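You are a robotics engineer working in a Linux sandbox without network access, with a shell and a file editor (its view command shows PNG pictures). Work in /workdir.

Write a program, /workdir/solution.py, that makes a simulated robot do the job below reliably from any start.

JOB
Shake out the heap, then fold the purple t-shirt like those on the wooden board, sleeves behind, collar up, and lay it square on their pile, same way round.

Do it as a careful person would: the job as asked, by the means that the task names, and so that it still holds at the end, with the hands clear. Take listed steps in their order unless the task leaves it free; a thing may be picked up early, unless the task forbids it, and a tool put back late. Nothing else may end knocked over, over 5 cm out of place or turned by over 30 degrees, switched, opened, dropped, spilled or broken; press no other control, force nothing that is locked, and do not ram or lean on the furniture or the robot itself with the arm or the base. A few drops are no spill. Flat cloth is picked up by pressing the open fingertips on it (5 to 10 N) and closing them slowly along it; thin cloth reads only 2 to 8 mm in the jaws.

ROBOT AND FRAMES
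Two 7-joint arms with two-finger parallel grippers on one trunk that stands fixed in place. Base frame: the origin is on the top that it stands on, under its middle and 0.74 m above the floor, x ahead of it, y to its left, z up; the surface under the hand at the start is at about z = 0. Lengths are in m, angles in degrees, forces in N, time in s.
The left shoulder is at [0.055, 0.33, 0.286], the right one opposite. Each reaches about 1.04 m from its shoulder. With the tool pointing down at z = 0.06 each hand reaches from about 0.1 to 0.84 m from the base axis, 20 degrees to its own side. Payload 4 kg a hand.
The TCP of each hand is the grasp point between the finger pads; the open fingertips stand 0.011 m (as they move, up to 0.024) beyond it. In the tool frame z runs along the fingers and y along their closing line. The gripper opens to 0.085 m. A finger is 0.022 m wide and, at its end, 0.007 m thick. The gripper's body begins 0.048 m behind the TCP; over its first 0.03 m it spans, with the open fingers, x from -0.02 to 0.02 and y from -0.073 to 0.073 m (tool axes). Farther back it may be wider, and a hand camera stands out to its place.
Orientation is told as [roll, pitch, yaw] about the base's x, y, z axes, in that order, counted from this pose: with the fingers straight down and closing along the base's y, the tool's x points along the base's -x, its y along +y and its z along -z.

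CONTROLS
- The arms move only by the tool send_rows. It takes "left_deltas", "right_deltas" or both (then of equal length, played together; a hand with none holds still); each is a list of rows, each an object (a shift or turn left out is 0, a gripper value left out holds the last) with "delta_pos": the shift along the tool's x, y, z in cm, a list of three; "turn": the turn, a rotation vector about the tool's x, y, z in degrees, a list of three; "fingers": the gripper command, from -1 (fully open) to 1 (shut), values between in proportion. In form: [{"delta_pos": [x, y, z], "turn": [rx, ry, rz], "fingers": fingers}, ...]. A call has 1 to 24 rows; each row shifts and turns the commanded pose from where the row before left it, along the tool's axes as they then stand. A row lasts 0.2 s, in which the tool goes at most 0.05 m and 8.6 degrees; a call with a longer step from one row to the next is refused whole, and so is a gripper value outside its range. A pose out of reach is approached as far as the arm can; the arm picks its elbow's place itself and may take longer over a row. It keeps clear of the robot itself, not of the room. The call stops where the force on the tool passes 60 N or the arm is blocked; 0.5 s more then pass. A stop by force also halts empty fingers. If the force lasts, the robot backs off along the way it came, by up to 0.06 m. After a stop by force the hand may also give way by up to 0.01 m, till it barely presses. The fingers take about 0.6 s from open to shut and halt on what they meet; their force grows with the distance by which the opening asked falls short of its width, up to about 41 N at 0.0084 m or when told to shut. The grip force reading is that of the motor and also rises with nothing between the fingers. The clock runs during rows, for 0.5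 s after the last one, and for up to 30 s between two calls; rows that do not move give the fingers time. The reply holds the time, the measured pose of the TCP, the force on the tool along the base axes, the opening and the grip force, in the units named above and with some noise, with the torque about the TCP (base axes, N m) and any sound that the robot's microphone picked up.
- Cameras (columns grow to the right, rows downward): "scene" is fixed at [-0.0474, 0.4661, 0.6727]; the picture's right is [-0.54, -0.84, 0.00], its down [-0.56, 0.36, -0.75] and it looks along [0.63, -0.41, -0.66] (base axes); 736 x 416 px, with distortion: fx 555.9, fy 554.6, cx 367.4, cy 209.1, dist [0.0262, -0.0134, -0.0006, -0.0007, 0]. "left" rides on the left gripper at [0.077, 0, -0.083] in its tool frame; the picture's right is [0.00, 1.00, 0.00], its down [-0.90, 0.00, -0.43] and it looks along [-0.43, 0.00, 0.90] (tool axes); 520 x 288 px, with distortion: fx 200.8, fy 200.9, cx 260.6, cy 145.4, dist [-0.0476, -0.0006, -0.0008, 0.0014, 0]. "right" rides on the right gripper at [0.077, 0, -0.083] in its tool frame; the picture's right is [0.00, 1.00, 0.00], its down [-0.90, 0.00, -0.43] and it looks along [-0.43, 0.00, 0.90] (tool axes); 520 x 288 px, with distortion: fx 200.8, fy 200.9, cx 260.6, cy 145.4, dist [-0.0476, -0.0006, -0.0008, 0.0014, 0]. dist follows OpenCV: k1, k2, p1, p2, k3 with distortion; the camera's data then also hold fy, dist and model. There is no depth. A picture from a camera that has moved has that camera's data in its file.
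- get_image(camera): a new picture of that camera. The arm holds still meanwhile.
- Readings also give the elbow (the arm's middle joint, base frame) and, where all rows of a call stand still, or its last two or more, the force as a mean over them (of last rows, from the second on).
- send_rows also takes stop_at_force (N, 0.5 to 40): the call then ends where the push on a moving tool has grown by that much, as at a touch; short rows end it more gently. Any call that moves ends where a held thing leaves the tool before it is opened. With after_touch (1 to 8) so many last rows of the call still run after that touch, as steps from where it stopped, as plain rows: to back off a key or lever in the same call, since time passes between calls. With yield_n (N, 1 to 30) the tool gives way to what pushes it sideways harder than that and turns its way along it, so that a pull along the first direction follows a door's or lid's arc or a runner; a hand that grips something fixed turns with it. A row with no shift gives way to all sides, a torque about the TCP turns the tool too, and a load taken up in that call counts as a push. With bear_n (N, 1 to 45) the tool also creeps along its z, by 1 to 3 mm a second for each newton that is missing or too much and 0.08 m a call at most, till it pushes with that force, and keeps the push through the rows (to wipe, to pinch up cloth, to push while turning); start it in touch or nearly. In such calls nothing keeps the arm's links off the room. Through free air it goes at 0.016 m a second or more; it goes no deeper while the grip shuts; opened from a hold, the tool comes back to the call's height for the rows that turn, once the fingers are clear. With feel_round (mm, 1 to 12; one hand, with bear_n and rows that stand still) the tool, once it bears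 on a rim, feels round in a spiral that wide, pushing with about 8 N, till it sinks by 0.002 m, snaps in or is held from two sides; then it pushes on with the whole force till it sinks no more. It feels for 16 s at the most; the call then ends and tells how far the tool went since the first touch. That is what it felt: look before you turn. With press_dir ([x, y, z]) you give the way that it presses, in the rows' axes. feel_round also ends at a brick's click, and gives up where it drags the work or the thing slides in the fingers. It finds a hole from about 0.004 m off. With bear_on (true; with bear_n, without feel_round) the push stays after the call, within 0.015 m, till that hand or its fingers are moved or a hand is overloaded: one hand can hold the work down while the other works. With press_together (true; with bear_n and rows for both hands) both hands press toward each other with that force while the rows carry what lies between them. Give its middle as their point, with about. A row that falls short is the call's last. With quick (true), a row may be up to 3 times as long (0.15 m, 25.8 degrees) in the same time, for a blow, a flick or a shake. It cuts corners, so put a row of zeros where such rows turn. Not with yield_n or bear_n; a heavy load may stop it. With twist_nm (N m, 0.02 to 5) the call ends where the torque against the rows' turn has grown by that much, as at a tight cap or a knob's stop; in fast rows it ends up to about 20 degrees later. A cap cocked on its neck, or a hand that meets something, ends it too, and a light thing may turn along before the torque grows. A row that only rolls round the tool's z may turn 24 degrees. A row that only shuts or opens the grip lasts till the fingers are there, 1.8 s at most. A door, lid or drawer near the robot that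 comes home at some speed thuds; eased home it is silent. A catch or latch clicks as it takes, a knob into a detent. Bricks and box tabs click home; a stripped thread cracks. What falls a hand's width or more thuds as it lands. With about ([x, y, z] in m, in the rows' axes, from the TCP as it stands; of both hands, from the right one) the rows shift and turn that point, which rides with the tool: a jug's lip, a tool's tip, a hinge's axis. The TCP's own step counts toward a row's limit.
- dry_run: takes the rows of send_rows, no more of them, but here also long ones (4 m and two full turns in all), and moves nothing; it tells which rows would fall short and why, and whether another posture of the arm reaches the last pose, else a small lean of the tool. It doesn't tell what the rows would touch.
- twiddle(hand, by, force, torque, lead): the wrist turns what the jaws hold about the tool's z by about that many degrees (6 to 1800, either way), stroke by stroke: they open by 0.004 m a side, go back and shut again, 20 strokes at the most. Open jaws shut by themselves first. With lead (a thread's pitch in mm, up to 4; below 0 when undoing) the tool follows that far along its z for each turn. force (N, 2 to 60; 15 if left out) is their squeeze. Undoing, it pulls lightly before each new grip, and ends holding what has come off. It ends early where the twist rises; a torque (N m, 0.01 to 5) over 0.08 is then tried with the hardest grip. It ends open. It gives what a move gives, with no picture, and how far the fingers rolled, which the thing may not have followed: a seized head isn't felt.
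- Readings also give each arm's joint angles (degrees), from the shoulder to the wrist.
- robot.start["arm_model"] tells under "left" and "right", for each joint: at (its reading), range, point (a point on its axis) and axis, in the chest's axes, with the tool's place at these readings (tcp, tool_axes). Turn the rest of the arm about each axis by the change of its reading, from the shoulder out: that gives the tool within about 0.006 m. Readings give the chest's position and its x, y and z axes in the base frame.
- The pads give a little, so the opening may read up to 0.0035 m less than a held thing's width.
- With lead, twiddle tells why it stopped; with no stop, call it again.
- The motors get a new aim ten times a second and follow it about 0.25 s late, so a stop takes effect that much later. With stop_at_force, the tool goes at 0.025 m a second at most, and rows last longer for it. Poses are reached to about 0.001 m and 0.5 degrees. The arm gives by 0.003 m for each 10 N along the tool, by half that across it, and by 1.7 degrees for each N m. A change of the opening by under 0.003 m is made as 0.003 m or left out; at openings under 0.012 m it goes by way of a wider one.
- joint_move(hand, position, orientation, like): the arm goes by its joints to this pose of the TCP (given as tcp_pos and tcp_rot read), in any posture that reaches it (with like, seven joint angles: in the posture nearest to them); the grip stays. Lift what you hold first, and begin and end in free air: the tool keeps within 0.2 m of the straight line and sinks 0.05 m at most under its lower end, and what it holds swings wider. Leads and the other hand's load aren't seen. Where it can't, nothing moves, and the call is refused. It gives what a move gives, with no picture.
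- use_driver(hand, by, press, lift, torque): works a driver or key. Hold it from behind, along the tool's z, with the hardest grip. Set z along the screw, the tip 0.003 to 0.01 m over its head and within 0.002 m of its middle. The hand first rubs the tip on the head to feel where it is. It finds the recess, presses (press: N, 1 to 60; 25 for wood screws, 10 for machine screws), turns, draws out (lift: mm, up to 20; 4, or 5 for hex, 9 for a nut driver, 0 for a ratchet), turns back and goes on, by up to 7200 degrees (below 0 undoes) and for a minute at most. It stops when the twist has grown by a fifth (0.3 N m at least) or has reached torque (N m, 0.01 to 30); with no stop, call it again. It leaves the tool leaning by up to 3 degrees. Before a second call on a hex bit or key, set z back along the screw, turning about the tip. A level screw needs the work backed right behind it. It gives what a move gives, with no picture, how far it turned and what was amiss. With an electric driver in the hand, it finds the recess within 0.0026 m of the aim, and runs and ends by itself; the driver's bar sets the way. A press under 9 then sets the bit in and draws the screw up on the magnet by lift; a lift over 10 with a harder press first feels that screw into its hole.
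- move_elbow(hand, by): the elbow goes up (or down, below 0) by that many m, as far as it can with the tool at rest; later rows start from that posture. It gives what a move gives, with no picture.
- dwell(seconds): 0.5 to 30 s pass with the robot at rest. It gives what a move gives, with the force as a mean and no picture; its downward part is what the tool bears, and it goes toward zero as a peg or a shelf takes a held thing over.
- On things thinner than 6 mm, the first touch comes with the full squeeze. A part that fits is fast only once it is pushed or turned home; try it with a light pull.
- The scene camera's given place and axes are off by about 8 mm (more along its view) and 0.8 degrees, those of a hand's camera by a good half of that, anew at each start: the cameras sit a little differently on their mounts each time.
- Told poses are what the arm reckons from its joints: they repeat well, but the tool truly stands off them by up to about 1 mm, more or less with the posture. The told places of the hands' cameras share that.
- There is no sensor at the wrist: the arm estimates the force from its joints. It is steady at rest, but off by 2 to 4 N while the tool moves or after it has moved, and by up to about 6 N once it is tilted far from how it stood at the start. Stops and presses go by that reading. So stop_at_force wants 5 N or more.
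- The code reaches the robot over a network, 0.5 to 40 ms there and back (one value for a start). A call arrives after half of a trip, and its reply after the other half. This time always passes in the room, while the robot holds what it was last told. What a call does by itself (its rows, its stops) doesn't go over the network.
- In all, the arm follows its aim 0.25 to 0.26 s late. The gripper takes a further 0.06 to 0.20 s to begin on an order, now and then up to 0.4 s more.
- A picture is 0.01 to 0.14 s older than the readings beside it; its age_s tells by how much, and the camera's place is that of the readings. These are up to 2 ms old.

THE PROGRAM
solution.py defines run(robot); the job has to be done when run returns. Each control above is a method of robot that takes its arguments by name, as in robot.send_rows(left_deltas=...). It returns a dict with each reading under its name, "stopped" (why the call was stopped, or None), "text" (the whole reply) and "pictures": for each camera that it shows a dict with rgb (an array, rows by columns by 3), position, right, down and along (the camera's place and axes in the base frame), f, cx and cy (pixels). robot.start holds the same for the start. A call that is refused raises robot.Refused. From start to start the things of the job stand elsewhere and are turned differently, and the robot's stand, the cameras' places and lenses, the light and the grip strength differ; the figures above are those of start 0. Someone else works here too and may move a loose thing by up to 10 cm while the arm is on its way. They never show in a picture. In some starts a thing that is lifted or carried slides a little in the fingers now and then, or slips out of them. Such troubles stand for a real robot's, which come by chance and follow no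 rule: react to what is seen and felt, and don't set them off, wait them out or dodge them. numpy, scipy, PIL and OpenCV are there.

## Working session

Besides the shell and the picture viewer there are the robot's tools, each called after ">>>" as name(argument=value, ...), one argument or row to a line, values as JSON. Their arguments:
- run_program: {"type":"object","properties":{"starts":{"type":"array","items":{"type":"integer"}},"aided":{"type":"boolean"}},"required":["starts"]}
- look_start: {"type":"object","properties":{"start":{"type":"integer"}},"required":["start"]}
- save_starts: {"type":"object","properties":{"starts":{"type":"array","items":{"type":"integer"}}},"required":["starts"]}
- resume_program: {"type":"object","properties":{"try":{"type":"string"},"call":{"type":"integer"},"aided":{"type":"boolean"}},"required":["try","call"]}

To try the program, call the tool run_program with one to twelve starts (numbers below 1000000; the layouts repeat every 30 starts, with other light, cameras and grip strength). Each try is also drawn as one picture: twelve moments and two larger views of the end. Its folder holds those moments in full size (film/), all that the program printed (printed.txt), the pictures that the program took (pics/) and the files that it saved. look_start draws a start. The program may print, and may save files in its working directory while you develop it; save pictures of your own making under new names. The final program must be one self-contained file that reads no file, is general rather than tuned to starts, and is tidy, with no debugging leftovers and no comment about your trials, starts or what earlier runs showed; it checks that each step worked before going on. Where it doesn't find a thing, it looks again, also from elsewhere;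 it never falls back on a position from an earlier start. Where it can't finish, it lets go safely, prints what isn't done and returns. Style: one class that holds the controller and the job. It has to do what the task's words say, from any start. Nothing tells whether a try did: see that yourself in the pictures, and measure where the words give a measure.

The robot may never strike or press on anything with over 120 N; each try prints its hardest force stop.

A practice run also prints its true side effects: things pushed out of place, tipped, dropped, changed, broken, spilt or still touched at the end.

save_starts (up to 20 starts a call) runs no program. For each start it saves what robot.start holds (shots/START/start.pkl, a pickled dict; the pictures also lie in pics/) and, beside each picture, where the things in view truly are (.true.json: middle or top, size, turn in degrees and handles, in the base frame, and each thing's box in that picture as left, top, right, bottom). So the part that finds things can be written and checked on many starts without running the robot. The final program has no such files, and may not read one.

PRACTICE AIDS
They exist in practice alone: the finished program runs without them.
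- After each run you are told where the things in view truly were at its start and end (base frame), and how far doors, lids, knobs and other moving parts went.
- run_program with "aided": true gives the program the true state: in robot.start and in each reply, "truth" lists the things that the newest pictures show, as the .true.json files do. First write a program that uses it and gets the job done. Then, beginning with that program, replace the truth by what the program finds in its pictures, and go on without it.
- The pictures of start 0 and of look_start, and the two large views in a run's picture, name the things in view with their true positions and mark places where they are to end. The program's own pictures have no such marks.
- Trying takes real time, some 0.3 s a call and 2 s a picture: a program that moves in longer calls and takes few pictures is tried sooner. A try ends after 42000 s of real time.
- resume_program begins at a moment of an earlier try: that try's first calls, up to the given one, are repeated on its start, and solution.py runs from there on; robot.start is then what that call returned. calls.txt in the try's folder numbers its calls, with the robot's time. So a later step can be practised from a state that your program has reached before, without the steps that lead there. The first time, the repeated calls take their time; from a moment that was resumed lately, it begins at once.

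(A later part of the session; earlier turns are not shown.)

```bash
cd /workdir && cat src/40_job.py src/90_run.py
```

```text
    # ---------------------------------------------------------------- handling

    def lane(self, x, z):
        """A place on the line along the left wall on which the shirt is folded."""
        return np.array([x, min(self.walls[1] - 0.285, 0.31), z])

    def behind(self):
        """The middle of the table's free part behind the robot."""
        return np.array([-0.04, self.walls[1] - 0.96, 0])

    @staticmethod
    def holding(p, line, shift=0.02, slack=60.0, lean=0.0, lean_to=45.0):
        """The goal of a hand that holds cloth whose plane has the azimuth line."""
        return Goal(np.array(p, float), down(line, lean, lean_to), shift, slack, slack, slack, p[2])

    def spread(self, ahead, span, z, shift=0.012):
        """The goals of both hands as they hold the shirt across the corner, as wide as there is room."""
        far, middle = (at(self.walls - 0.08, 0) @ toward(a) for a in (45, 135))
        ahead = min(ahead, far - 0.13)
        lefts = np.clip(np.clip(0.8 * middle, -0.05, 0.04) + np.array([span, -span]) / 2,
                        middle - far + ahead, middle + far - ahead)
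        return {hand: self.holding(ahead * toward(45) + left * toward(135) + z * UP, 135, shift, 45,
                                   np.interp(z, [0.3, 0.7], [0, 50])) for hand, left in zip(HANDS, lefts)}

    def along_lane(self, span, path):
        """The stages that take an edge, held across the lane, through places (x, z, tolerance)."""
        return [{hand: self.holding(self.lane(x, z) + side * span / 2 * Y, 90, shift, 30 + 30 * z, 70 * z, 0)
                 for hand, side in zip(HANDS, (1, -1))} for x, z, shift in path]

    @staticmethod
    def waiting(place, camera_side):
        """The goal of an empty hand that waits."""
        return Goal(np.array(place), down(camera_side), 0.04, 45, 25, 25, free=True)

    def step_aside(self, hand):
        """Take an empty hand out of the corner."""
        self.go({**{h: self.keep(h) for h in self.holders}, hand: self.waiting(*ASIDE[hand])}, flips=("left",))

    def look(self, views, **options):
        """The shape in the pictures of hands, each taken from a place with the picture's top toward
        an azimuth, and so that the fingers leave free what lies below."""
        goals = {hand: self.keep(hand) for hand in self.holders}
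        for hand, (place, top) in views.items():
            pose = looking(place, place - UP - 0.15 * toward(top), toward(top))
            goals[hand] = Goal(*pose, 0.025, 20, 10, 7, free=True)
        self.go(goals, openings=dict.fromkeys(views, FULL_OPENING))
        for hand in self.stopped & set(views):
            self.settle(hand)
        return self.shape([self.picture(hand) for hand in views], **options)

    def survey(self, views=WHOLE_VIEW, z=0.003):
        """The shirt in the corner, as seen from above."""
        shape = self.look(views, z=z)
        if shape is None:
            raise Miss("the shirt is not in sight")
        return shape

    def take(self, spots, then, shape=None, opening=0.05, spin=10.0):
        """Pinch the cloth at spots (for each hand a place and the azimuth of the pinched ridge), with
        the route planned on through the stages that follow. Spots on a shape get a second, close
        look; the height of those above the table is felt."""
        kept = {hand: self.keep(hand) for hand in self.holders}
        stages = [{**kept, **{hand: Goal(p + rise * UP, down(ridge), 0.001, spin, 1, 15 + spin, free=free)
                              for hand, (p, ridge) in spots.items()}}
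                  for rise, free in ((0.09, True), (0.03, False), (0.0, False))]
        self.plan(stages + then, tuple(spots))
        places = {hand: p for hand, (p, _) in spots.items()}
        if shape:
            self.play(1, openings=dict.fromkeys(spots, FULL_OPENING))
            places = {hand: self.seen_close(hand, p, shape) for hand, p in places.items()}
        self.play(1 if shape else 2, openings=dict.fromkeys(spots, opening))
        self.skip()
        self.pinch({hand: (self.feel(hand, opening) if p[2] > 0.001 else p) - self.deeper * UP
                    for hand, p in places.items()}, opening)
        if not all(self.holds(hand, 2 * THINNEST) for hand in spots):
            self.deeper = min(self.deeper + 0.0015, 0.004)
            self.draw_back(spots)
            raise Miss("a pinch caught no cloth")
        self.holders, self.deeper = self.holders | set(spots), 0.0

    @staticmethod
    def insist(step, *arguments):
        """Do a step; where it misses, it looks and tries again."""
        for _ in range(2):
            try:
                return step(*arguments)
            except Miss as miss:
                print("Trying again:", miss)
        return step(*arguments)

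    @staticmethod
    def by_side(spots):
        """Two spots dealt out to the hands."""
        return dict(zip(HANDS, sorted(spots, key=lambda spot: spot[0] @ toward(-60))))

    # ---------------------------------------------------------------- shaking out

    def fetch(self, shape):
        """Take the shirt with the left hand from behind the mast into the corner."""
        if shape is None:
            raise Setback("the shirt is nowhere in sight")
        tip, way = self.find_tip(shape, toward(135))
        spot = tip - 0.045 * way
        self.step_aside("left")
        lift = [{"left": self.holding(p, 0, 0.03, 90, lean, 270)} for p, lean in (
            (spot + 0.25 * UP, 30), ((-0.26, min(spot[1], -0.2), 0.7), 80), ((-0.26, -0.03, 0.72), 80))]
        self.take({"left": (spot, 0)}, lift, spin=30)
        self.play(speed=0.2, ease=0.4)
        self.put_down()

    def find_shirt(self):
        """The shirt in the corner as the right hand sees it; if it lies elsewhere, it is fetched first."""
        shape = self.look(WHOLE_VIEW)
        if shape is None or shape.cells.mean(0) @ toward(45) < 0.06:
            self.fetch(self.look_behind(self.behind(), z=PILE_TOP + 0.02) or shape)
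            shape = self.survey()
        self.step_aside("left")
        middle = np.clip(shape.cells.mean(0)[:2], 0.04, self.walls - 0.15)
        return self.survey({"right": (at(middle, 0.55), 80)})

    def trail(self, hand, hang):
        """The stages in which a hand shakes what hangs so far below it and draws it across the corner."""
        line = {"left": 0, "right": 103}[hand]
        return [{hand: self.holding((x, y, hang + rise), line, 0.013, 60,
                                    np.interp(hang + rise, [0.3, 0.58, 0.85], [0, 55, 80]), line)}
                for x, y, rise in ((0.15, 0.26, 0.095), (0.13, 0.34, 0.125), (0.05, 0.33, 0.05),
                                   (0.2, 0.28, -0.03), (0.33, 0.21, -0.11), (0.41, 0.16, -0.18))]

    def hang_by_tip(self):
        """Lift the shirt by a tip, shake it, and draw it so that its lowest end trails on the table."""
        shape = self.find_shirt()
        tip, way = self.find_tip(shape, self.tip_side)
        lift = {"right": self.holding((0.2, 0.26, 0.4), azimuth(way), 0.05, 90)}
        self.take({"right": (at(tip - 0.015 * way, 0), azimuth(way))}, [lift] + self.trail("right", 0.76),
                  shape, 0.06, 10 if self.tip_side is None else 30)
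        self.play(2)
        self.shake(3)
        self.play(speed=0.22, ease=0.4)

    def hang_again(self, hand, hang, *then):
        """Lift and shake what a hand holds, and let its lowest end trail anew."""
        self.step_aside(OTHER[hand])
        first, *rest = self.trail(hand, hang)
        self.plan([{hand: first[hand]._replace(free=True)}, *rest, *then])
        self.play(1, speed=0.22)
        self.shake(3)
        self.play(speed=0.22, ease=0.4)

    def spread_by_end(self, side, apart, height, lay):
        """Take a trailing end with the left hand, shake the shirt out between both hands and lay it."""
        shape = self.survey(END_VIEW)
        tip, way = self.find_tip(shape, toward(side), apart)
        lift = [self.spread(0.26, 0.54, 0.4, 0.04), self.spread(0.25, 0.59, height + 0.015),
                self.spread(0.175, 0.59, height - 0.015)]
        self.take({"left": (at(tip - 0.014 * way, 0), azimuth(way))}, lift + lay, shape, spin=20)
        self.by_end = True
        self.play(2)
        self.shake(2)
        self.play(speed=0.22, ease=0.4)
        self.let_go(["left"])

    def shake_out(self):
        """From a heap to the shirt laid down by both sleeves, its hem in the open.

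        Hung by a sleeve, the far corner of the hem is lowest; hung by these two, the other sleeve.
        """
        side = min(self.walls[1] - 0.08, 0.5)
        by_corner = [self.spread(0.15, 0.6, 0.58)] + [
            {"left": self.holding((x, side, z), line, 0.02, 60, 30, line - 90),
             "right": self.holding((right_x, side - span, right_z), line, 0.03, 60, 30, line - 90)}
            for x, z, right_x, span, right_z, line in ((0.08, 0.5, 0.38, 0.42, 0.52, 125),
                                                       (0.25, 0.37, 0.41, 0.45, 0.44, 110),
                                                       (self.walls[0] - 0.12, 0.16, 0.42, 0.42, 0.36, 95))]
        room = np.clip(0.7 * (self.walls.sum() - 0.98), 0, 0.05)
        by_sleeves = [self.spread(ahead + room, span, z) for ahead, span, z in (
            (0.19, 0.58, 0.55), (0.28, 0.58, 0.44), (0.37, 0.55, 0.33), (0.46, 0.45, 0.21), (0.52, 0.4, 0.1))]
        try:
            self.insist(self.hang_by_tip)
        finally:
            self.tip_side = toward(self.random.uniform(0, 360))
        try:
            self.spread_by_end(155, 0.44, 0.64, by_corner)
        except Miss as miss:
            print("Drawing the shirt lower:", miss)
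            self.insist(self.hang_again, "right", 0.67)
            self.insist(self.spread_by_end, 155, 0.36, 0.64, by_corner)
        for tries_left in (2, 1, 0):
            self.insist(self.spread_by_end, 190, 0.41, 0.66, by_sleeves)
            if self.find_hem(self.insist(self.survey, HEM_VIEW)):
                break
            if not tries_left:
                raise Setback("the hem does not lie open")
            self.insist(self.spread_by_end, 170, 0.2, 0.64, by_corner)
        self.let_go(["right"])
        self.tip_side = toward(-20)

    # ---------------------------------------------------------------- folding

    def lay_by_hem(self):
        """Hang the shirt by its hem and lay it face up, its ends tucked so that it fits on the table."""
        shape, wall = self.survey(HEM_VIEW), self.walls[0]
        corners = self.find_hem(shape)
        if corners is None:
            raise Miss("the hem does not lie open")
        spots = self.by_side([(at(p - 0.02 * way, 0), azimuth(way) + 90) for p, way in corners])
        span = np.clip(np.linalg.norm(spots["left"][0] - spots["right"][0]), 0.425, 0.44)
        lay = self.along_lane(span, [
            (0.23, 0.745, 0.015), (0.16, 0.715, 0.015), (wall - 0.2, 0.7, 0.015), (wall - 0.12, 0.635, 0.01),
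            (wall - 0.04, 0.55, 0.005), (wall - 0.04, 0.505, 0.003), (wall - 0.12, 0.465, 0.003),
            (wall - 0.27, 0.33, 0.003), (0.1, 0.685 - wall, 0.012), (0.11, 0.075, 0.014)])
        self.take(spots, [self.spread(0.26, 0.9 * span, 0.4, 0.04)] + lay, shape, spin=30)
        self.tip_side = toward(135)
        self.play(2)
        self.shake(2)
        self.play(4, speed=0.17, ease=0.4)
        self.play(speed=0.2, ease=0.4)
        self.draw_back(HANDS)
        self.tip_side, self.by_end = toward(-60), False

    def fold_in_half(self):
        """Lift the shirt along a line below its print, so that the lower part hangs behind, and lay it."""
        wall = self.walls[0]
        shape = self.survey({"left": (self.lane(wall - 0.2, 0.38), 0)}, 0.004)
        chest = self.find_print(shape, X)
        if chest is None:
            # Opposite this corner of the hem is the sleeve by which the shirt comes out face up.
            self.tip_side, self.by_end = toward(235), True
            self.insist(self.hang_by_tip)
            raise Setback("the shirt's front is not on top")
        up = chest[1]
        middle = chest[0] - (FOLDED_LENGTH - PRINT_DEPTH - 0.006) * up
        across = left_of(up)
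        ends = np.array([self.edge(shape, middle, way) - 0.028 * way for way in (across, -across)])
        ends += (np.clip(ends[:, 1:2], -0.1, self.walls[1] - 0.06) - ends[:, 1:2]) * across
        span, end = np.linalg.norm(ends[0] - ends[1]), max(wall - 0.43, 0.085)
        if not 0.34 < span < 0.47:
            raise Setback("the shirt does not lie flat")
        self.take(self.by_side([(p, azimuth(up) + 90) for p in ends]), self.along_lane(span + 0.004, [
            (wall - 0.23, 0.2, 0.01), (wall - 0.24, 0.43, 0.008), (wall - 0.19, 0.45, 0.008),
            (wall - 0.04, 0.41, 0.005), (wall - 0.04, 0.35, 0.003), (wall - 0.075, 0.315, 0.003),
            (wall - 0.085, 0.265, 0.003), (end + 0.06, 0.06, 0.003), (end, 0.02, 0.003)]), None, 0.05, 5)
        self.play(2)
        self.shake(2)
        self.play(speed=0.17, ease=0.4)
        self.draw_back(HANDS, -0.015 * X)

    def look_behind(self, middle, **options):
        """A shape on the pile's side of the table, as the right hand sees it from above a place."""
        return self.look({"right": (at(middle + 0.02 * toward(50), 0.56), 230)}, area=PILE_SIDE, **options)

    def find_pile(self):
        """The top shirt of the pile, looked at till all of its outline is in sight."""
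        middle = self.behind()
        for step in (-0.1 * Y, 0.15 * X, -0.2 * X, 0.2 * Y):
            shape = self.look_behind(middle, colour=pink, z=PILE_TOP - 0.012)
            if shape is None:
                middle = middle + step
                continue
            pile = self.measure_packet(shape)
            if shape.plain.mean() > 0.95 and pile.width > 0.25 and pile.length > 0.32:
                return pile
            middle = pile.middle + 0.3 * step
        raise Setback("the pile is not in plain sight")

    def judge(self, faults, complaint):
        """Give up this round if a fault is over its limit, which is 1 at first and grows each time."""
        if np.abs(faults).max() > 1 + 0.12 * self.complaints.count(complaint) ** 2:
            self.complaints.append(complaint)
            raise Setback(complaint)

    def measure_half(self, shape):
        """The packet that the half-folded shirt will give, if that will be neat."""
        chest = self.find_print(shape, X)
        if chest is None:
            raise Setback("the shirt's front is not on top")
        a, b = (self.edge(shape, chest[0] + side * FOLDED_WIDTH / 2 * Y, -X) for side in (1, -1))
        inward = -left_of(unit(a - b))
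        up, end = unit(inward + chest[1]), (a + b) / 2
        length = ((shape.line - end) @ up).max()
        left, right = (np.linalg.norm(self.edge(shape, end + 0.04 * up, side * left_of(up)) - end - 0.04 * up)
                       for side in (1, -1))
        self.judge([(length - FOLDED_LENGTH) / 0.014, (azimuth(chest[1]) - azimuth(inward)) / 5.5,
                    (left - right) / 0.04, (left + right - 0.47) / 0.035], "the half fold is not neat")
        end = chest[0] - ((chest[0] - end) @ up) * up
        return Packet(end + length / 2 * up, up, length, FOLDED_WIDTH)

    @staticmethod
    def ridge(span, middle, line, shift, slack, leans, slope=0.0):
        """The goals of both hands as they hold a side's fold line, the right one at the collar."""
        return {hand: Goal(middle + side * span / 2 * toward(line, slope), down(line, lean, line + 90),
                           shift, slack, slack, slack, min(0.5, middle[2]), False, beyond)
                for hand, side, lean, beyond in zip(HANDS, (-1, 1), leans, (0.025, 0.11))}

    def over_mast(self, span, start, end, up):
        """The stages that lift a ridge at start and take it to above end, where it runs along up.

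        The arms stand on both sides of the mast, so the right hand has to pass over its top.
        """
        above, line = end - 0.06 * left_of(up) - 0.03 * up + 0.53 * UP, azimuth(up)
        return [self.ridge(span, *stage) for stage in (
            (start + (0, -0.07, 0.25), 0, 0.01, 25, (0, 0)),
            (start + (0, -0.09, 0.55), 0, 0.03, 60, (-20, 20)),
            ((0.1, 0.14, 0.66), 30, 0.05, 120, (-45, 60)),
            ((-0.1, 0.07, 0.86), 45, 0.04, 120, (-75, 85)),
            ((-0.21, -0.01, 0.96), 53, 0.03, 120, (-95, 95)),
            ((-0.29, -0.09, 0.98), 50, 0.02, 120, (-100, 100)),
            ((-0.36, -0.17, 0.94), 46, 0.02, 120, (-100, 100)),
            ((-0.35, -0.26, 0.85), 42, 0.03, 120, (-95, 95)),
            ((above + (-0.35, -0.28, 0.82)) / 2, 20 + line / 2, 0.05, 120, (-75, 60)),
            (above, line + 4, 0.035, 80, (-60, 0)))]

    def across_pile(self, span, end, up):
        """The stages that lay a ridge at end, across the pile and back to fold the second side under."""
        axes = frame(UP, up)
        return [self.ridge(span, end + axes @ offset, azimuth(up) + skew, shift, slack, (-slack, 0), slope)
                for offset, skew, slope, shift, slack in PILE_LAY]

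    def fold_onto_pile(self):
        """Lift the shirt along one side's fold line, so that this side hangs behind, and lay it."""
        pile = self.find_pile()
        shape = self.survey({"left": (self.lane(self.walls[0] / 2, 0.53), 0)}, 0.005)
        self.go({"right": self.waiting((0.33, 0.08, 0.4), 90)})
        packet = self.measure_half(shape)
        stations = np.array([0.028, SHIRT_LENGTH - packet.length - 0.035]) - packet.length / 2
        ends = packet.middle + (packet.width / 2 - 0.004) * left_of(packet.up) + stations[:, None] * packet.up
        end = pile.middle + frame(UP, pile.up) @ (stations.mean() + 0.008, packet.width / 2 - 0.034, 0)
        span = np.ptp(stations) - 0.002
        self.take({hand: (p, azimuth(packet.up)) for hand, p in zip(HANDS, ends)},
                  self.over_mast(span, ends.mean(0), end, pile.up) + self.across_pile(span, end, pile.up),
                  None, 0.075, 5)
        self.play(2, speed=0.18, ease=0.4)
        self.play(8, speed=0.18, spin=40, ease=0.6)
        self.play(1, speed=0.15, ease=0.4)
        self.reading = self.robot.dwell(seconds=1)
        self.play(2, speed=0.15, ease=0.4)
        self.play(speed=0.15, ease=0.4)
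        self.draw_back(HANDS, 0.03 * left_of(pile.up))
        return pile

    def pat(self, pile):
        """Press the bulging folds at the packet's lower corners flat with the fingertips."""
        with suppress(Setback):
            self.insist(self.step_aside, "left")
            for i, offset in enumerate(((-0.148, 0.095, 0), (-0.07, -0.1, 0), (-0.148, -0.095, 0))):
                spot = pile.middle + frame(UP, pile.up) @ offset
                self.plan([{"right": Goal(spot + rise * UP, down(215), 0.002, 45, 1.5, 25, 0.0, free)}
                           for rise, free in ((0.1, i == 0), (0.06, False), (0.009, False), (0.09, False))])
                self.play(2, openings={"right": 0.04})
                self.play(1, speed=0.08)
                self.play()

    def inspect(self, pile):
        """Check that the shirt lies on the pile as square and as neat as the one below it."""
        wedge = -0.055 * pile.up
        shape = self.look_behind(pile.middle, z=PILE_TOP + 0.014 - wedge @ pile.middle, slope=wedge)
        chest = shape and self.find_print(shape, pile.up)
        if not chest:
            raise Setback("the shirt does not lie face up on the pile")
        excess = self.reaches(shape.line, pile) - self.reaches(pile.line, pile)
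        edges, sides = excess[:, -1], np.median(excess, 1)
        along, across = ((shape.creases - chest[0]) @ frame(UP, pile.up)).T[:2]
        creased = np.count_nonzero((along < 0.13) | (abs(across) > 0.1)) * CELL ** 2
        off_middle = (chest[0] - pile.middle) @ left_of(pile.up) - (sides[2] - sides[3]) / 2
        self.judge(np.r_[edges / 0.022, (edges[::2] + edges[1::2] - (0.006, 0)) / (0.017, 0.022),
                         np.abs(excess.T - sides).max(0) / (0.019, 0.015, 0.015, 0.015), off_middle / 0.02,
                         np.sqrt(creased) / 0.025, (azimuth(chest[1]) - azimuth(pile.up)) / 6],
                   "the shirt does not lie neatly on the pile")

    def put_down(self):
        """Let go; what a hand still holds is first drawn out on the table, so that its far end shows."""
        held = [hand for hand in HANDS if self.holds(hand)][-1:]
        self.holders = set(held)
        self.let_go([hand for hand in HANDS if hand not in held])
        for hand in held:
            self.tip_side, low = toward(155), self.holding((0.41, 0.06, 0.14), 50, 0.03, 90)
            try:
                self.insist(self.hang_again, hand, 0.72 if self.by_end else 0.47, {hand: low})
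            except Setback:
                with suppress(Setback):
                    self.insist(self.go, {hand: low._replace(free=True)})
            self.draw_back(held)
        self.by_end = False

    def work(self):
        for _ in range(ROUNDS):
            try:
                self.shake_out()
                self.insist(self.lay_by_hem)
                self.insist(self.fold_in_half)
                pile = self.insist(self.fold_onto_pile)
                self.pat(pile)
                self.insist(self.inspect, pile)
                return print("The shirt lies folded on the pile.")
            except Setback as setback:
                print("Starting over:", setback)
                self.put_down()
            if self.reading["time_s"] > PATIENCE:
                break
        print("Not done: the shirt does not lie neatly folded on the pile.")


def run(robot):
    ShirtFolder(robot).work()
```

```bash
cd /workdir && cat dev/fake.py dev/f.sh dev/mg.py dev/j.py dev/e27.py dev/b.sh dev/hd.py; nproc
```

```text
# kinematics-only stand-in to check motion plans
import sys,pickle; sys.path.insert(0,'/workdir/dev')
from lib import *
class Fake:
    class Refused(Exception): pass
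    def __init__(s,i=0,q=None):
        s.start=pickle.load(open(f'/workdir/shots/{i}/start.pkl','rb')); s.L=dict(s.start); s.arm={h:Arm(h) for h in HANDS}
        s.start['truth']=json.load(open(f'/workdir/shots/{i}/pics/000_left.true.json'))['things']
        if q:
            for h in q: s.set(h,np.array(q[h],float))
            s.start.update(s.L)
        s.cmd={h:(np.array(s.L[h+'_tcp_pos']),Rm(*s.L[h+'_tcp_rot'])) for h in HANDS}
    def set(s,h,q):
        t,R,_,_=s.arm[h].fk(q); s.L[h+'_tcp_pos']=list(t); s.L[h+'_tcp_rot']=list(rpy(R)); s.L[h+'_joint angles']=list(q)
    def send_rows(s,left_deltas=None,right_deltas=None,**kw):
        s.L=dict(s.L); s.L['text']=''
        for h,rows in (('left',left_deltas),('right',right_deltas)):
            if not rows: continue
            p,R=s.cmd[h]; q=s.L[h+'_joint angles']
            for r in rows:
                k=3 if kw.get('quick') else 1
                assert np.linalg.norm(r['delta_pos'])<=5*k and np.linalg.norm(r['turn'])<=8.6*k,r
                p=p+R@np.array(r['delta_pos'])/100; R=R@Rot.from_rotvec(np.radians(r['turn'])).as_matrix()
                q,ok=s.arm[h].ik(p,R,q)
                if not ok: s.L['text']='out of reach'; p,R=s.arm[h].fk(q)[:2]; break
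            s.cmd[h]=(p,R); s.set(h,q)
        s.L['time_s']=round(s.L['time_s']+.5+.2*len(left_deltas or right_deltas),1)
        return s.L
    def joint_move(s,hand,position,orientation,like=None):
        q,ok=s.arm[hand].ik(np.array(position),Rm(*orientation),like,200)
        s.L=dict(s.L); s.set(hand,q); s.cmd[hand]=s.arm[hand].fk(q)[:2]; return s.L
    def move_elbow(s,**k): return s.L
    def dwell(s,seconds): return s.L
    def get_image(s,camera): return s.start
if __name__=='__main__':
    import os; os.environ['FAKE']='1'
    g={}; exec(open(os.environ.get('SOL','/workdir/solution.py')).read(),g); g['run'](Fake(int(sys.argv[1]),eval(sys.argv[2]) if len(sys.argv)>2 else None))
#!/bin/bash
# f.sh L... : fake-run solution.py, summary (flaw/cost of each plan; cheap plans hidden)
export OMP_NUM_THREADS=1 OPENBLAS_NUM_THREADS=1; cd /workdir
one(){ echo "L$1 $(python3 dev/fake.py $1 2>&1 | awk '/^STEP/{printf " |%s",$2} /plan flaw/{if($5>45||$3>.5){printf " %s/%s",$3,$5; if($7>1)printf "x%s",$7; if(NF>9)printf " [%s %s %s]",$11,$12,$13}} /mended/{if($2>.8)printf " m%s",$2} /^(ERR|NOTE|Start|Trying|Trace)/{printf " %s",$0}' | cut -c1-420)"; }
export -f one; printf '%s\n' "$@" | xargs -P2 -I{} bash -c 'one {}'
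import sys,os,pickle,glob; sys.path.insert(0,'/workdir/dev'); os.environ['FAKE']='1'
import fake
exec(''.join(open(f).read() for f in sorted(glob.glob('/workdir/src/[0-8]*.py'))))
np.set_printoptions(precision=3,suppress=True,linewidth=200)
c=ShirtFolder(fake.Fake(25))
def balls(h,q):
    tr=c.tracks([{h:Goal(*c.aim[h])}])[0][HANDS.index(h)]; return c.arm_terms(h,np.array([q],float),tr)[2][0]
def near(h,q,k=3):
    b=balls(h,q); st,run=MAST[:,:3],MAST[:,3:6]-MAST[:,:3]; o=b[:,None,:3]-st; sh=np.clip((o*run).sum(-1)/(run*run).sum(-1),0,1); v=o-sh[...,None]*run
    g=np.linalg.norm(v,axis=-1)-MAST[:,6]-b[:,3:]
    return [(int(i),int(g[i].argmin()),round(g[i].min(),3),b[i].round(3).tolist()) for i in np.argsort(g.min(1))[:k]]
class Job(Dev):
    def snap(s):
        if not FAKE: s.robot.get_image(camera='scene')
    def shake(s,*a,**k):
        super().shake(*a,**k); s.snap()
    def take(s,spots,*a,**k):
        print('TAKE',{h:(p.round(3).tolist(),round(r)) for h,(p,r) in spots.items()}); super().take(spots,*a,**k)
    def seen_close(s,h,p,sh):
        r=super().seen_close(h,p,sh); print('CLOSE',h,(r-p)[:2]); return r
    def plan(s,*a,**k):
        super().plan(*a,**k)
        if _os.environ.get('V'):
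            for i in np.cumsum(s.route[2])-1: print('     ',s.route[0][i].round().astype(int))
    def play(s,*a,**k):
        super().play(*a,**k)
        if not FAKE and s.holders:
            if s.aim['left'][0][1]<-.1: s.picture('left'); s.picture('right')
            elif k.get('ease'): s.snap()
    def judge(s,faults,c):
        print('HALF' if 'half' in c else 'FINAL',np.round(faults,2)); super().judge(np.array(faults)*s.lee(c),c)
    def lee(s,c): return 1
    def fetch(s,*a): print('STEP fetch'); return super().fetch(*a)
    def feel(s,*a):
        r=super().feel(*a); print('FELT',r); return r
    def find_print(s,sh,up):
        r=super().find_print(sh,up)
        if r: print('PRINT',r[0],round(azimuth(r[1]),1),'area %.4f'%(len(sh.marks)*CELL**2),np.sqrt(np.abs(np.linalg.eigvalsh(np.cov(sh.marks.T))))[1:].round(4))
        return r
    def find_pile(s):
        r=super().find_pile(); print('PILE',r.middle,azimuth(r.up),r.length,r.width); return r
    def hang_by_tip(s,*a): print('STEP tip'); return super().hang_by_tip(*a)
    def spread_by_end(s,w,*a): print('STEP diag' if w<180 else 'STEP ab'); return super().spread_by_end(w,*a)
    def lay_by_hem(s): print('STEP hem'); return super().lay_by_hem()
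    def fold_in_half(s): print('STEP turn'); return super().fold_in_half()
    def fold_onto_pile(s,*a): print('STEP carry'); return super().fold_onto_pile(*a)
    def inspect(s,*a): print('STEP look'); return super().inspect(*a)
    def pat(s,*a): print('STEP pat'); return super().pat(*a)
    def hang_again(s,h,g,*a): print('STEP again%.0f'%(100*g)); return super().hang_again(h,g,*a)
    def put_down(s,*a): print('STEP down'); return super().put_down(*a)
if FAKE:
    class Job(Job):
        def holds(s,h,l=0): return True
        def picture(s,h,reply=None): return super().picture(h,reply) if reply else None
        def shape(s,*a,**k): return Shape((s.to_table@s.robot.truth[0]['centre'])[None],None,np.ones(3),None,None)
        def seen_close(s,h,p,sh): return p
        def find_tip(s,sh,way=None,apart=0):
            if way is None or not s.holders: return s.to_table@s.robot.truth[0]['own_corners'][2],toward(-10)
            if apart==.2: return at(s.spread(.195+np.clip(0.7*(s.walls.sum()-.98),0,.04),.46,0)['left'].p,0),toward(183)
            return (V(.2,.31,0),toward(165)) if way[1]>0 else (V(.19,min(s.walls[1]-.27,.33),0),toward(175))
        def find_hem(s,sh):
            s.hems=getattr(s,'hems',0)+1
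            if s.hems<=int(_os.environ.get('NOHEM',0)): return None
            return [(at(g.p,0)+.012*k*toward(225),toward(228-45*k)) for k,g in zip((1,-1),s.spread(.195+np.clip(0.7*(s.walls.sum()-.98),0,.04),.46,0).values())]
        def find_print(s,sh,up): return None if s.aim['right'][0][2]>.08 and s.aim['right'][0][0]>.3 and not getattr(s,'laid',0) else (s.lane(s.walls[0]-.13,0),X)
        def lay_by_hem(s): super().lay_by_hem(); s.laid=1
        def edge(s,sh,p,w): return p+.235*w
        def measure_half(s,l): return Packet(s.lane(max(s.walls[0]-.43,.085)+.15,0),X,.36,FOLDED_WIDTH)
        def inspect(s,pile):
            print('STEP look'); s.look_behind(pile.middle); s.look(WHOLE_VIEW); s.look_behind(s.behind()); f=s.find_tip
            s.find_tip=lambda *a:(pile.middle-.18*pile.up+.14*left_of(pile.up),toward(135)); s.holds=lambda h,l=0:h=='left'; s.feel=lambda h,o:s.aim[h][0]-.03*UP
            s.fetch(1); s.find_tip=f; s.holds=lambda h,l=0:h=='right'; s.hang_by_tip(); s.look(END_VIEW); s.hang_again('right',.67); s.look(END_VIEW); s.by_end=True; s.put_down(); s.look(WHOLE_VIEW)
        def measure_packet(s,sh):
            L=layout(s.robot); pc,pa=pile_of(L) if L in _PILES else (V(-.05,s.walls[1]-.96,.047),(L*7)%35-15)
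            return Packet(pc,toward(pa),.35,.28)




def exp(robot):
    c=Job(robot)
    def look(h,place,target,up=UP):
        try: c.go({h:Goal(*looking(place,V(*target),up),.02,60,60,10,0.,True)},openings={h:.085}); c.picture(h)
        except Setback as e: print('ERR',e)
    look('left',(.1,.16,.86),(-.1,-.1,.82))
    look('left',(-.3,.13,.87),(-.1,-.1,.82))
    look('left',(-.38,-.04,.86),(-.1,-.1,.82))
    look('left',(-.19,0,1.1),(-.12,-.06,.85),toward(-45))
#!/bin/bash
# b.sh            -> final solution ; b.sh dev/eN.py -> dev build
cd /workdir
if [ $# -eq 0 ]; then cat src/*.py > solution.py; else cat src/[0-8]*.py dev/dbg.py "$@" > solution.py; fi
python3 -c "import ast;ast.parse(open('solution.py').read())"
import sys,os; sys.path.insert(0,'/workdir/dev')
from see import *
ims=[]
for s in (25,3):
    for f in sorted(glob.glob(f'runs/035_start{s}/pics/*left.png'))[1:]:
        p=pic(f); k=2.5; im=cv2.resize((255*(p['rgb']/255)**.6).astype(np.uint8),None,fx=k,fy=k,interpolation=cv2.INTER_CUBIC)
        m=np.zeros(im.shape[:2],np.uint8); d=unit(np.random.default_rng(0).normal(size=(600,3)))
        for cap in MAST[2:]:
            uv=(project(p,np.vstack([cap[:3]+cap[6]*d,cap[3:6]+cap[6]*d]))*k).astype(np.int32)
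            if uv.min()>-2000: cv2.polylines(im,[cv2.convexHull(uv)],True,(255,0,0))
        u,v=(project(p,np.array([-.166,-.014,.848]))*k).astype(int); cv2.circle(im,(u,v),3,(0,255,0),-1)
        u,v=(project(p,np.array([-.1,-.09,.83]))*k).astype(int); im=np.pad(im,((300,300),(300,300),(0,0)))[v+120:v+480,u+80:u+520].copy()
        cv2.putText(im,'s%d %s'%(s,p['position'].round(2)),(4,14),0,.5,(255,255,0)); ims.append(im)
n=4; ims+=[ims[0]*0]*(-len(ims)%n)
Image.fromarray(np.vstack([np.hstack(ims[i:i+n]) for i in range(0,len(ims),n)])).save('/workdir/pics/t.png')
2
```

```bash
cd /workdir
cat dev/dbg.py; grep -n -B12 -A12 "leant" runs/034_start25/printed.txt | cut -c1-260 | head -80
```

```text
# ---- dev harness
FAKE=bool(__import__('os').environ.get('FAKE'))
import time as _time, json as _json, pickle as _pickle
np.set_printoptions(precision=3,suppress=True,linewidth=200)
_ARM={'arm_model': {'left': {'at': [-94.68, -24.51, -62.26, 112.91, -21.89, 79.83, -141.24], 'range': [[-175.0, 175.0], [-126.0, 126.0], [-175.0, 175.0], [2.0, 145.0], [-175.0, 175.0], [-117.0, 117.0], [-175.0, 175.0]], 'point': [[0.06, 0.33, -0.1283], [0.0546, 0.3296, 0.0], [0.0554, 0.2421, 0.1915], [0.0659, 0.1502, 0.3806], [0.2293, 0.2738, 0.3415], [0.3107, 0.339, 0.3228], [0.3108, 0.3389, 0.1553]], 'axis': [[0.0, 0.0, -1.0], [-0.9967, -0.0816, 0.0], [0.0338, -0.4134, 0.9099], [-0.5297, 0.7646, 0.3671], [0.7675, 0.6163, -0.1763], [-0.6261, 0.7798, 0.0002], [0.0001, 0.0003, -1.0]], 'slides': [False, False, False, False, False, False, False], 'tcp': [0.3108, 0.3389, 0.0133], 'tool_axes': [[-1.0, -0.0001, -0.0001], [-0.0001, 1.0, 0.0003], [0.0001, 0.0003, -1.0]]}, 'right': {'at': [51.75, 26.92, 0.88, 74.52, -0.41, 78.53, 129.1], 'range': [[-175.0, 175.0], [-126.0, 126.0], [-175.0, 175.0], [2.0, 145.0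], [-175.0, 175.0], [-117.0, 117.0], [-175.0, 175.0]], 'point': [[0.06, -0.33, -0.1283], [0.0642, -0.3333, 0.0], [0.1282, -0.2625, 0.1876], [0.1822, -0.1837, 0.3752], [0.3061, -0.0211, 0.3338], [0.3715, 0.0595, 0.3127], [0.3714, 0.0597, 0.1453]], 'axis': [[0.0, 0.0, 1.0], [-0.7853, 0.6191, 0.0], [-0.2803, -0.3556, -0.8916], [-0.7768, 0.6297, -0.0069], [-0.6183, -0.7605, 0.1984], [-0.7759, 0.6308, 0.0001], [-0.0002, -0.0004, 1.0]], 'slides': [False, False, False, False, False, False, False], 'tcp': [0.3714, 0.0598, 0.0032], 'tool_axes': [[-1.0, 0.0003, -0.0002], [0.0003, 1.0, 0.0004], [0.0002, 0.0004, -1.0]]}}, 'chest axes': [[1.0, -0.0002, 0.0], [0.0002, 1.0, 0.0], [0.0, 0.0, 1.0]], 'chest position': [0.0, -0.0, 0.286]}
class Rob:
    def __init__(s,r,n0=0):
        s.r=r; s.Refused=r.Refused; s.start=dict(r.start); s.n=n0; s.t0=_time.time(); s.job=None; s.truth=r.start.get('truth'); s.quiet=False
        if 'arm_model' not in s.start or s.start['time_s']>0: s.start.update(_ARM)
    def __getattr__(s,name):
        def f(**kw):
            L=getattr(s.r,name)(**kw); s.n+=1; j=s.job; T=j.to_table if j else np.eye(3)
            if name=='get_image':
                s.truth=L.get('truth') or s.truth; msg=''
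                for t in L.get('truth') or []:
                    if 'own_corners' in t: msg=f"own {(np.array(t['own_corners'])@T.T).round(3).tolist()} neck {(T@t['neck']).round(3)} open {t['lies_open']}\nTRUE "+_json.dumps(dict(c=(np.array(t['corners'])@T.T).round(4).tolist(),m=(T@t['centre']).round(4).tolist(),top=t['top_z']))
                    if 'pink' in t['name']: s.pink=t
                print(f"#{s.n} pic {kw['camera']}",msg); return L
            hs=[h for h in HANDS if h+'_deltas' in kw or kw.get('hand')==h]
            ex=' '.join(l for l in L['text'].split('\n') if 'reach' in l or 'sound' in l or 'heard' in l or 'leant' in l or (':' not in l and l))
            if not s.quiet or ex or L['stopped']: print(f"#{s.n} t{L['time_s']} rt{_time.time()-s.t0:.0f} {name[:4]}",*[f"{h[0]}{T@L[h+'_tcp_pos']} q{np.round(L[h+'_joint angles']).astype(int).tolist()} Fz{L[h+'_wrist_force'][2]} w{L[h+'_grip_width']}" for h in hs],L['stopped'] or '',ex)
            return L
        return f
class Dev(ShirtFolder):
    def __init__(s,robot,walls=None,n0=0):
        s.fixed=walls; r=Rob(robot,n0); super().__init__(r); r.job=s
    def find_corner(s):
        if s.fixed is not None: return turn(45*UP),np.array(s.fixed)
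        T,w=super().find_corner(); print('walls',w,azimuth(T[:,0])); return T,w
    def plan(s,*a,**k):
        t=_time.process_time(); s.tried=[]
        try: return super().plan(*a,**k)
        finally:
            b=min(s.tried,key=lambda r:(max(r[0],r[3]),r[1])); s.flaws=b[2]
            print('  plan flaw %.2f cost %.0f tries %d'%(b[0],b[1],len(s.tried)),f'in {_time.process_time()-t:.1f}s',why(s) if b[0]>.75 else '')
            if b[3]>.67: print('NOTE twisted %.0f'%(b[3]*150))
    def path_terms(s,Q,t):
        r=super().path_terms(Q,t); s.stash=r[1][0],r[0][0]; return r
    def sim(s,h,q,poses):
        q=q[None]
        for p,R in poses:
            for _ in range(2):
                tip,tool,_,J=s.forward(h,q); e=np.hstack([p-tip,np.radians(turn_of(R@tool.transpose(0,2,1)))])
                q=q+np.degrees(np.linalg.pinv(J[0].T)@e[0])
        return q[0]
    def send(s,rows,*a,**k):
        pred={}
        for h,r in rows.items():
            kn=[s.aim[h]]+list(r); pred[h]=s.sim(h,s.joints(h),[(a_[0]+(b[0]-a_[0])*t,turn(turn_of(b[1]@a_[1].T)*t)@a_[1]) for a_,b in zip(kn,kn[1:]) for t in (.25,.5,.75,1)])
        ok=super().send(rows,*a,**k)
        for h in rows:
            d=s.joints(h)-pred[h]
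            if np.abs(d).max()>3: print('  ctrl off',h,d.round())
        return ok
    def refine(s,Q,t,slip=12.):
        r=super().refine(Q,t,slip)
        if slip<12: print('  mended %.2f'%r[2])
        else: s.tried.append((r[2],r[1],s.stash,np.clip(np.abs(r[0][-1,[2,9]]).max()/150,.6,.9)))
        return r
    def true(s):
        t=[t for t in s.robot.truth if 'own_corners' in t][0]
        return np.array(t['own_corners'])@s.to_table.T,s.to_table@t['neck'],s.to_table@t['centre']
V=lambda *a:np.array(a,float)

import sys as _sys, traceback as _tb, os as _os
def run(robot):
    if not _os.environ.get('FAKE'): _sys.stdout=open('log.txt','w',buffering=1)
    try: exp(robot)
    except Exception as e:
        print(''.join(_tb.format_exception(e)[-4:])); _sys.__stdout__.write('ERR %r\n'%e)
_LAY={(0.311,0.3388,0.2989):0,(0.3567,0.5156,0.3854):1,(0.2557,0.2768,0.3526):2,(0.2924,0.237,0.3821):3,(0.2492,0.2819,0.3491):4,(0.3289,0.4941,0.3853):5,(0.4042,0.479,0.3785):6,(0.307,0.342,0.3336):7,(0.2041,0.3158,0.3576):8,(0.2354,0.2936,0.3102):9,(0.2643,0.3762,0.2922):10,(0.2322,0.296,0.3188):11,(0.3621,0.5119,0.3854):12,(0.2457,0.2849,0.3782):13,(0.2537,0.2783,0.2879):14,(0.2822,0.363,0.3389):15,(0.2154,0.3087,0.3731):16,(0.2437,0.2866,0.3009):17,(0.3123,0.3372,0.2913):18,(0.2339,0.2944,0.3832):19,(0.297,0.2312,0.3643):20,(0.4076,0.4764,0.3847):21,(0.2718,0.2599,0.2764):22,(0.2311,0.2967,0.2785):23,(0.2735,0.3695,0.3107):24,(0.3395,0.5271,0.3856):25,(0.2094,0.3124,0.3029):26,(0.3012,0.4524,0.3575):27,(0.2848,0.2465,0.3617):28,(0.2361,0.2935,0.3486):29}
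def layout(robot): return int(_sys.argv[1])%30 if FAKE else _LAY[min(_LAY,key=lambda k:np.linalg.norm(np.subtract(k,robot.start['left_tcp_pos'])))]
_PILES={0:(-.323,-.239,-115),1:(-.23,-.138,-120),2:(-.381,-.341,-141),5:(-.264,-.25,-141),6:(-.229,-.127,-124),7:(-.307,-.239,-128),8:(-.381,-.271,-125),9:(-.398,-.305,-144),10:(-.334,-.318,-122),17:(-.392,-.324,-134),3:(-.413,-.376,-136),20:(-.357,-.358,-145),21:(-.187,-.126,-134),22:(-.361,-.336,-149),23:(-.433,-.341,-120),24:(-.34,-.318,-129),25:(-.234,-.133,-139),26:(-.364,-.288,-132),27:(-.296,-.228,-143),28:(-.353,-.349,-138)}
def pile_of(L):
    x,y,a=_PILES[L]; return turn(45*UP)@V(x,y,.047),a+135.
def why(c):
    fl,fa=c.flaws; k=fl[2:].argmax()+2; n=(fa.shape[1]-70)//2
    names=['p']*3+['R']*6+['rwall']*19+['lwall']*19+['post']*19+['table']*18+['self']*10+['lim']*7+['nat']*2+['q6']+['floor']*19+['up']+['sing']*3+['q4']
    names=['L'+x for x in names]+['R'+x for x in names]+['arms']*19+['col']*30+['brush']*20+['span','slope','Ltwy','Ltwz','Rtwy','Rtwz']
    o=np.argsort(-np.abs(fa[k]))[:4]; return f'knot {k//3}/{len(fl)//3} '+' '.join(f'{names[i]}{i-names.index(names[i])}:{fa[k,i]:.1f}' for i in o)
```

```bash
cd /workdir && ls runs/034_start25 keep | head -50; grep -rn "leant" runs/034_start25 keep/034_start25 2>/dev/null --include=*.txt | cut -c1-400; f=$(grep -rl "leant" runs/034_start25 --include=log.txt); grep -n -B22 -A22 "leant" $f | grep -v "^.*TRUE" | cut -c1-330
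```

```text
keep:
023_start33
023_start36
023_start37
023_start38
023_start39
023_start41
023_start42
023_start43
023_start45
023_start47
023_start48
023_start49
025_start60
025_start61
025_start62
025_start63
025_start64
025_start65
025_start66
025_start68
025_start69
025_start70
025_start74
025_start76
026_start101
026_start103
026_start106
026_start107
026_start90
026_start91
026_start92
026_start94
026_start95
026_start96
026_start97
026_start98
028_start123
028_start129
028_start20
028_start21
028_start22
028_start23
028_start24
028_start25
028_start26
028_start27
028_start28
028_start29
033_start10
runs/034_start25/log.txt:149:#81 t193.2 rt4411 send l[-0.183  0.003  0.85 ] q[17, -45, 11, 62, -78, 100, -71] Fz-10.2 w0.0084 r[-0.021  0.147  0.862] q[29, -19, -22, 72, -59, 48, 130] Fz-1.9 w0.0065  left hand out of reach, approached as far as the arm can: row 4 (row 4: the arm would meet the robot's body; short by 0.013 m and 1.0 degrees) the head leant on something, up to 11 N
runs/034_start25/log.txt:154:#82 t195.6 rt4514 send l[-0.181  0.     0.852] q[17, -45, 10, 63, -78, 99, -71] Fz-2.0 w0.0295  the head leant on something, up to 10 N
127-  plan flaw 0.12 cost 10 tries 2 in 0.7s 
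128-#71 t158.7 rt3787 send l[0.133 0.512 0.153] q[-3, 26, -13, 106, 3, 51, -54] Fz-1.7 w0.0247 r[ 0.011 -0.215  0.452] q[83, -17, -24, 95, -25, 95, 74] Fz0.8 w0.0852  
129-#72 pic right own [[0.341, 0.561, 0.007], [0.354, 0.083, 0.01], [0.303, 0.031, 0.001], [0.303, 0.567, 0.01]] neck [0.414 0.298 0.002] open 0.51
131-PILE [-0.076 -0.259  0.047] -3.999999999999996 0.357524760217706 0.2835673135582532
132-  plan flaw 0.08 cost 7 tries 1 in 0.4s 
133-#73 t161.6 rt3790 send l[0.196 0.309 0.427] q[8, -2, -29, 89, -2, 76, 1] Fz-0.5 w0.0852 r[-0.012 -0.218  0.37 ] q[85, -13, -31, 106, -20, 79, 82] Fz-0.9 w0.0852  
134-#74 pic left own [[0.341, 0.561, 0.007], [0.354, 0.083, 0.01], [0.303, 0.031, 0.001], [0.303, 0.567, 0.01]] neck [0.414 0.298 0.002] open 0.51
136-  plan flaw 0.14 cost 6 tries 1 in 0.4s 
137-#75 t164.7 rt3794 send l[0.151 0.463 0.432] q[-2, -2, -17, 89, -2, 76, 3] Fz-1.8 w0.0852 r[0.33  0.077 0.417] q[38, -15, 5, 100, -1, 82, 31] Fz-0.4 w0.0852  
138-PRINT [0.174 0.312 0.   ] -0.6 area 0.0054 [0.012 0.049]
139-HALF [ 0.08  0.    0.64 -0.49]
140-TAKE {'left': ([0.095, 0.451, 0.0], -1), 'right': ([0.319, 0.449, 0.0], -1)}
141-  plan flaw 0.66 cost 678 tries 3 in 10.5s 
142-#76 t178.7 rt3818 send l[0.093 0.452 0.054] q[9, 30, -4, 127, 3, 22, 31] Fz0.4 w0.0751 r[0.323 0.45  0.054] q[35, 60, -2, 56, -9, 66, 102] Fz-0.1 w0.0751  
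143-#77 t181.8 rt3930 send l[0.095 0.452 0.029] q[11, 34, -3, 128, 4, 17, 30] Fz8.7 w0.0077 r[0.323 0.451 0.029] q[35, 62, -3, 56, -9, 64, 102] Fz4.9 w0.0067  
144-#78 t186.1 rt4123 send l[0.097 0.351 0.533] q[6, -9, -9, 75, -14, 101, 20] Fz0.0 w0.0072 r[0.317 0.367 0.534] q[31, 14, -4, 59, -12, 76, 104] Fz-1.6 w0.0067  
145-#79 pic scene own [[0.353, 0.402, 0.434], [0.356, 0.401, 0.161], [0.264, 0.344, 0.044], [0.285, 0.404, 0.35]] neck [0.402 0.375 0.382] open 0.08
147-#80 t191.6 rt4345 send l[-0.134  0.025  0.801] q[17, -45, 9, 75, -74, 100, -59] Fz-4.3 w0.0072 r[0.034 0.166 0.802] q[32, -22, -13, 84, -61, 48, 136] Fz-0.4 w0.0065  
148-  ctrl off left [ 3. -0. -1. -1.  3. -2. -1.]
149:#81 t193.2 rt4411 send l[-0.183  0.003  0.85 ] q[17, -45, 11, 62, -78, 100, -71] Fz-10.2 w0.0084 r[-0.021  0.147  0.862] q[29, -19, -22, 72, -59, 48, 130] Fz-1.9 w0.0065  left hand out of reach, approached as far as the arm can: row 4 (row 4: the arm would meet the robot's body; short by 0.013 m and 1.0 degrees) the head lea
150-  ctrl off left [ 3.  6. 13. 27. 20. 26. 41.]
151-  ctrl off right [ 25.  17.  40.  32. -34.  -1.  59.]
152-Starting over: a move was cut short: out of reach
153-STEP down
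154:#82 t195.6 rt4514 send l[-0.181  0.     0.852] q[17, -45, 10, 63, -78, 99, -71] Fz-2.0 w0.0295  the head leant on something, up to 10 N
155-STEP again47
156-  plan flaw 0.43 cost 39 tries 1 in 0.6s 
157-#83 t199.8 rt4677 send l[-0.324 -0.016  0.457] q[46, -70, -18, 105, -53, 100, 5] Fz-2.3 w0.0295 r[-0.023  0.145  0.863] q[26, -20, -25, 70, -54, 49, 127] Fz-0.8 w0.0065  
158-  plan flaw 0.21 cost 28 tries 1 in 1.3s 
159-#84 t206.1 rt4861 send l[-0.127  0.186  0.583] q[33, -73, 1, 106, -20, 76, 19] Fz0.1 w0.0295 r[0.149 0.248 0.582] q[38, -6, -27, 76, 11, 68, 137] Fz-0.6 w0.006  
160-#85 t209.9 rt4991 send l[-0.124  0.185  0.583] q[33, -72, 0, 106, -20, 76, 18] Fz-1.8 w0.0295 r[0.131 0.32  0.609] q[39, 0, -28, 72, 14, 58, 139] Fz-0.5 w0.006  
161-#86 pic scene own [[0.161, 0.4, 0.541], [0.191, 0.389, 0.257], [0.122, 0.424, 0.14], [0.097, 0.431, 0.441]] neck [0.189 0.332 0.48 ] open 0.08
163-#87 t215.2 rt5185 send l[-0.118  0.181  0.58 ] q[34, -72, 0, 106, -21, 76, 18] Fz-1.4 w0.0295 r[0.396 0.074 0.165] q[25, 25, -15, 112, 22, 67, 131] Fz0.6 w0.006  
164-#88 pic scene own [[0.398, 0.107, 0.059], [0.346, 0.331, 0.002], [0.22, 0.276, 0.001], [0.298, 0.149, 0.043]] neck [0.472 0.115 0.024] open 0.18
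166-#89 t216.6 rt5244 send r[0.396 0.074 0.165] q[25, 25, -15, 112, 22, 67, 131] Fz0.6 w0.0247  
167-#90 t217.7 rt5271 send r[0.396 0.074 0.235] q[23, 18, -17, 106, 19, 79, 136] Fz0.0 w0.0247  
168-STEP tip
169-  plan flaw 0.10 cost 6 tries 1 in 0.5s 
170-#91 t221.7 rt5276 send l[0.105 0.315 0.445] q[32, -15, 2, 97, -6, 80, 21] Fz-0.8 w0.0852 r[0.308 0.036 0.443] q[12, -24, -6, 102, -13, 87, 38] Fz1.5 w0.0852  
171-#92 t223.2 rt5277 join r[0.308 0.033 0.444] q[12, -24, -6, 101, -12, 88, 38] Fz-0.7 w0.0852  
172-#93 t224.0 rt5278 join l[0.099 0.325 0.445] q[32, -16, 3, 97, -6, 81, 22] Fz-1.0 w0.0847  
173-#94 pic left own [[0.409, 0.12, 0.026], [0.346, 0.332, 0.002], [0.22, 0.276, 0.001], [0.304, 0.144, 0.046]] neck [0.47  0.118 0.002] open 0.2
175-#95 pic right own [[0.409, 0.12, 0.026], [0.346, 0.332, 0.002], [0.22, 0.276, 0.001], [0.304, 0.144, 0.046]] neck [0.47  0.118 0.002] open 0.2
```

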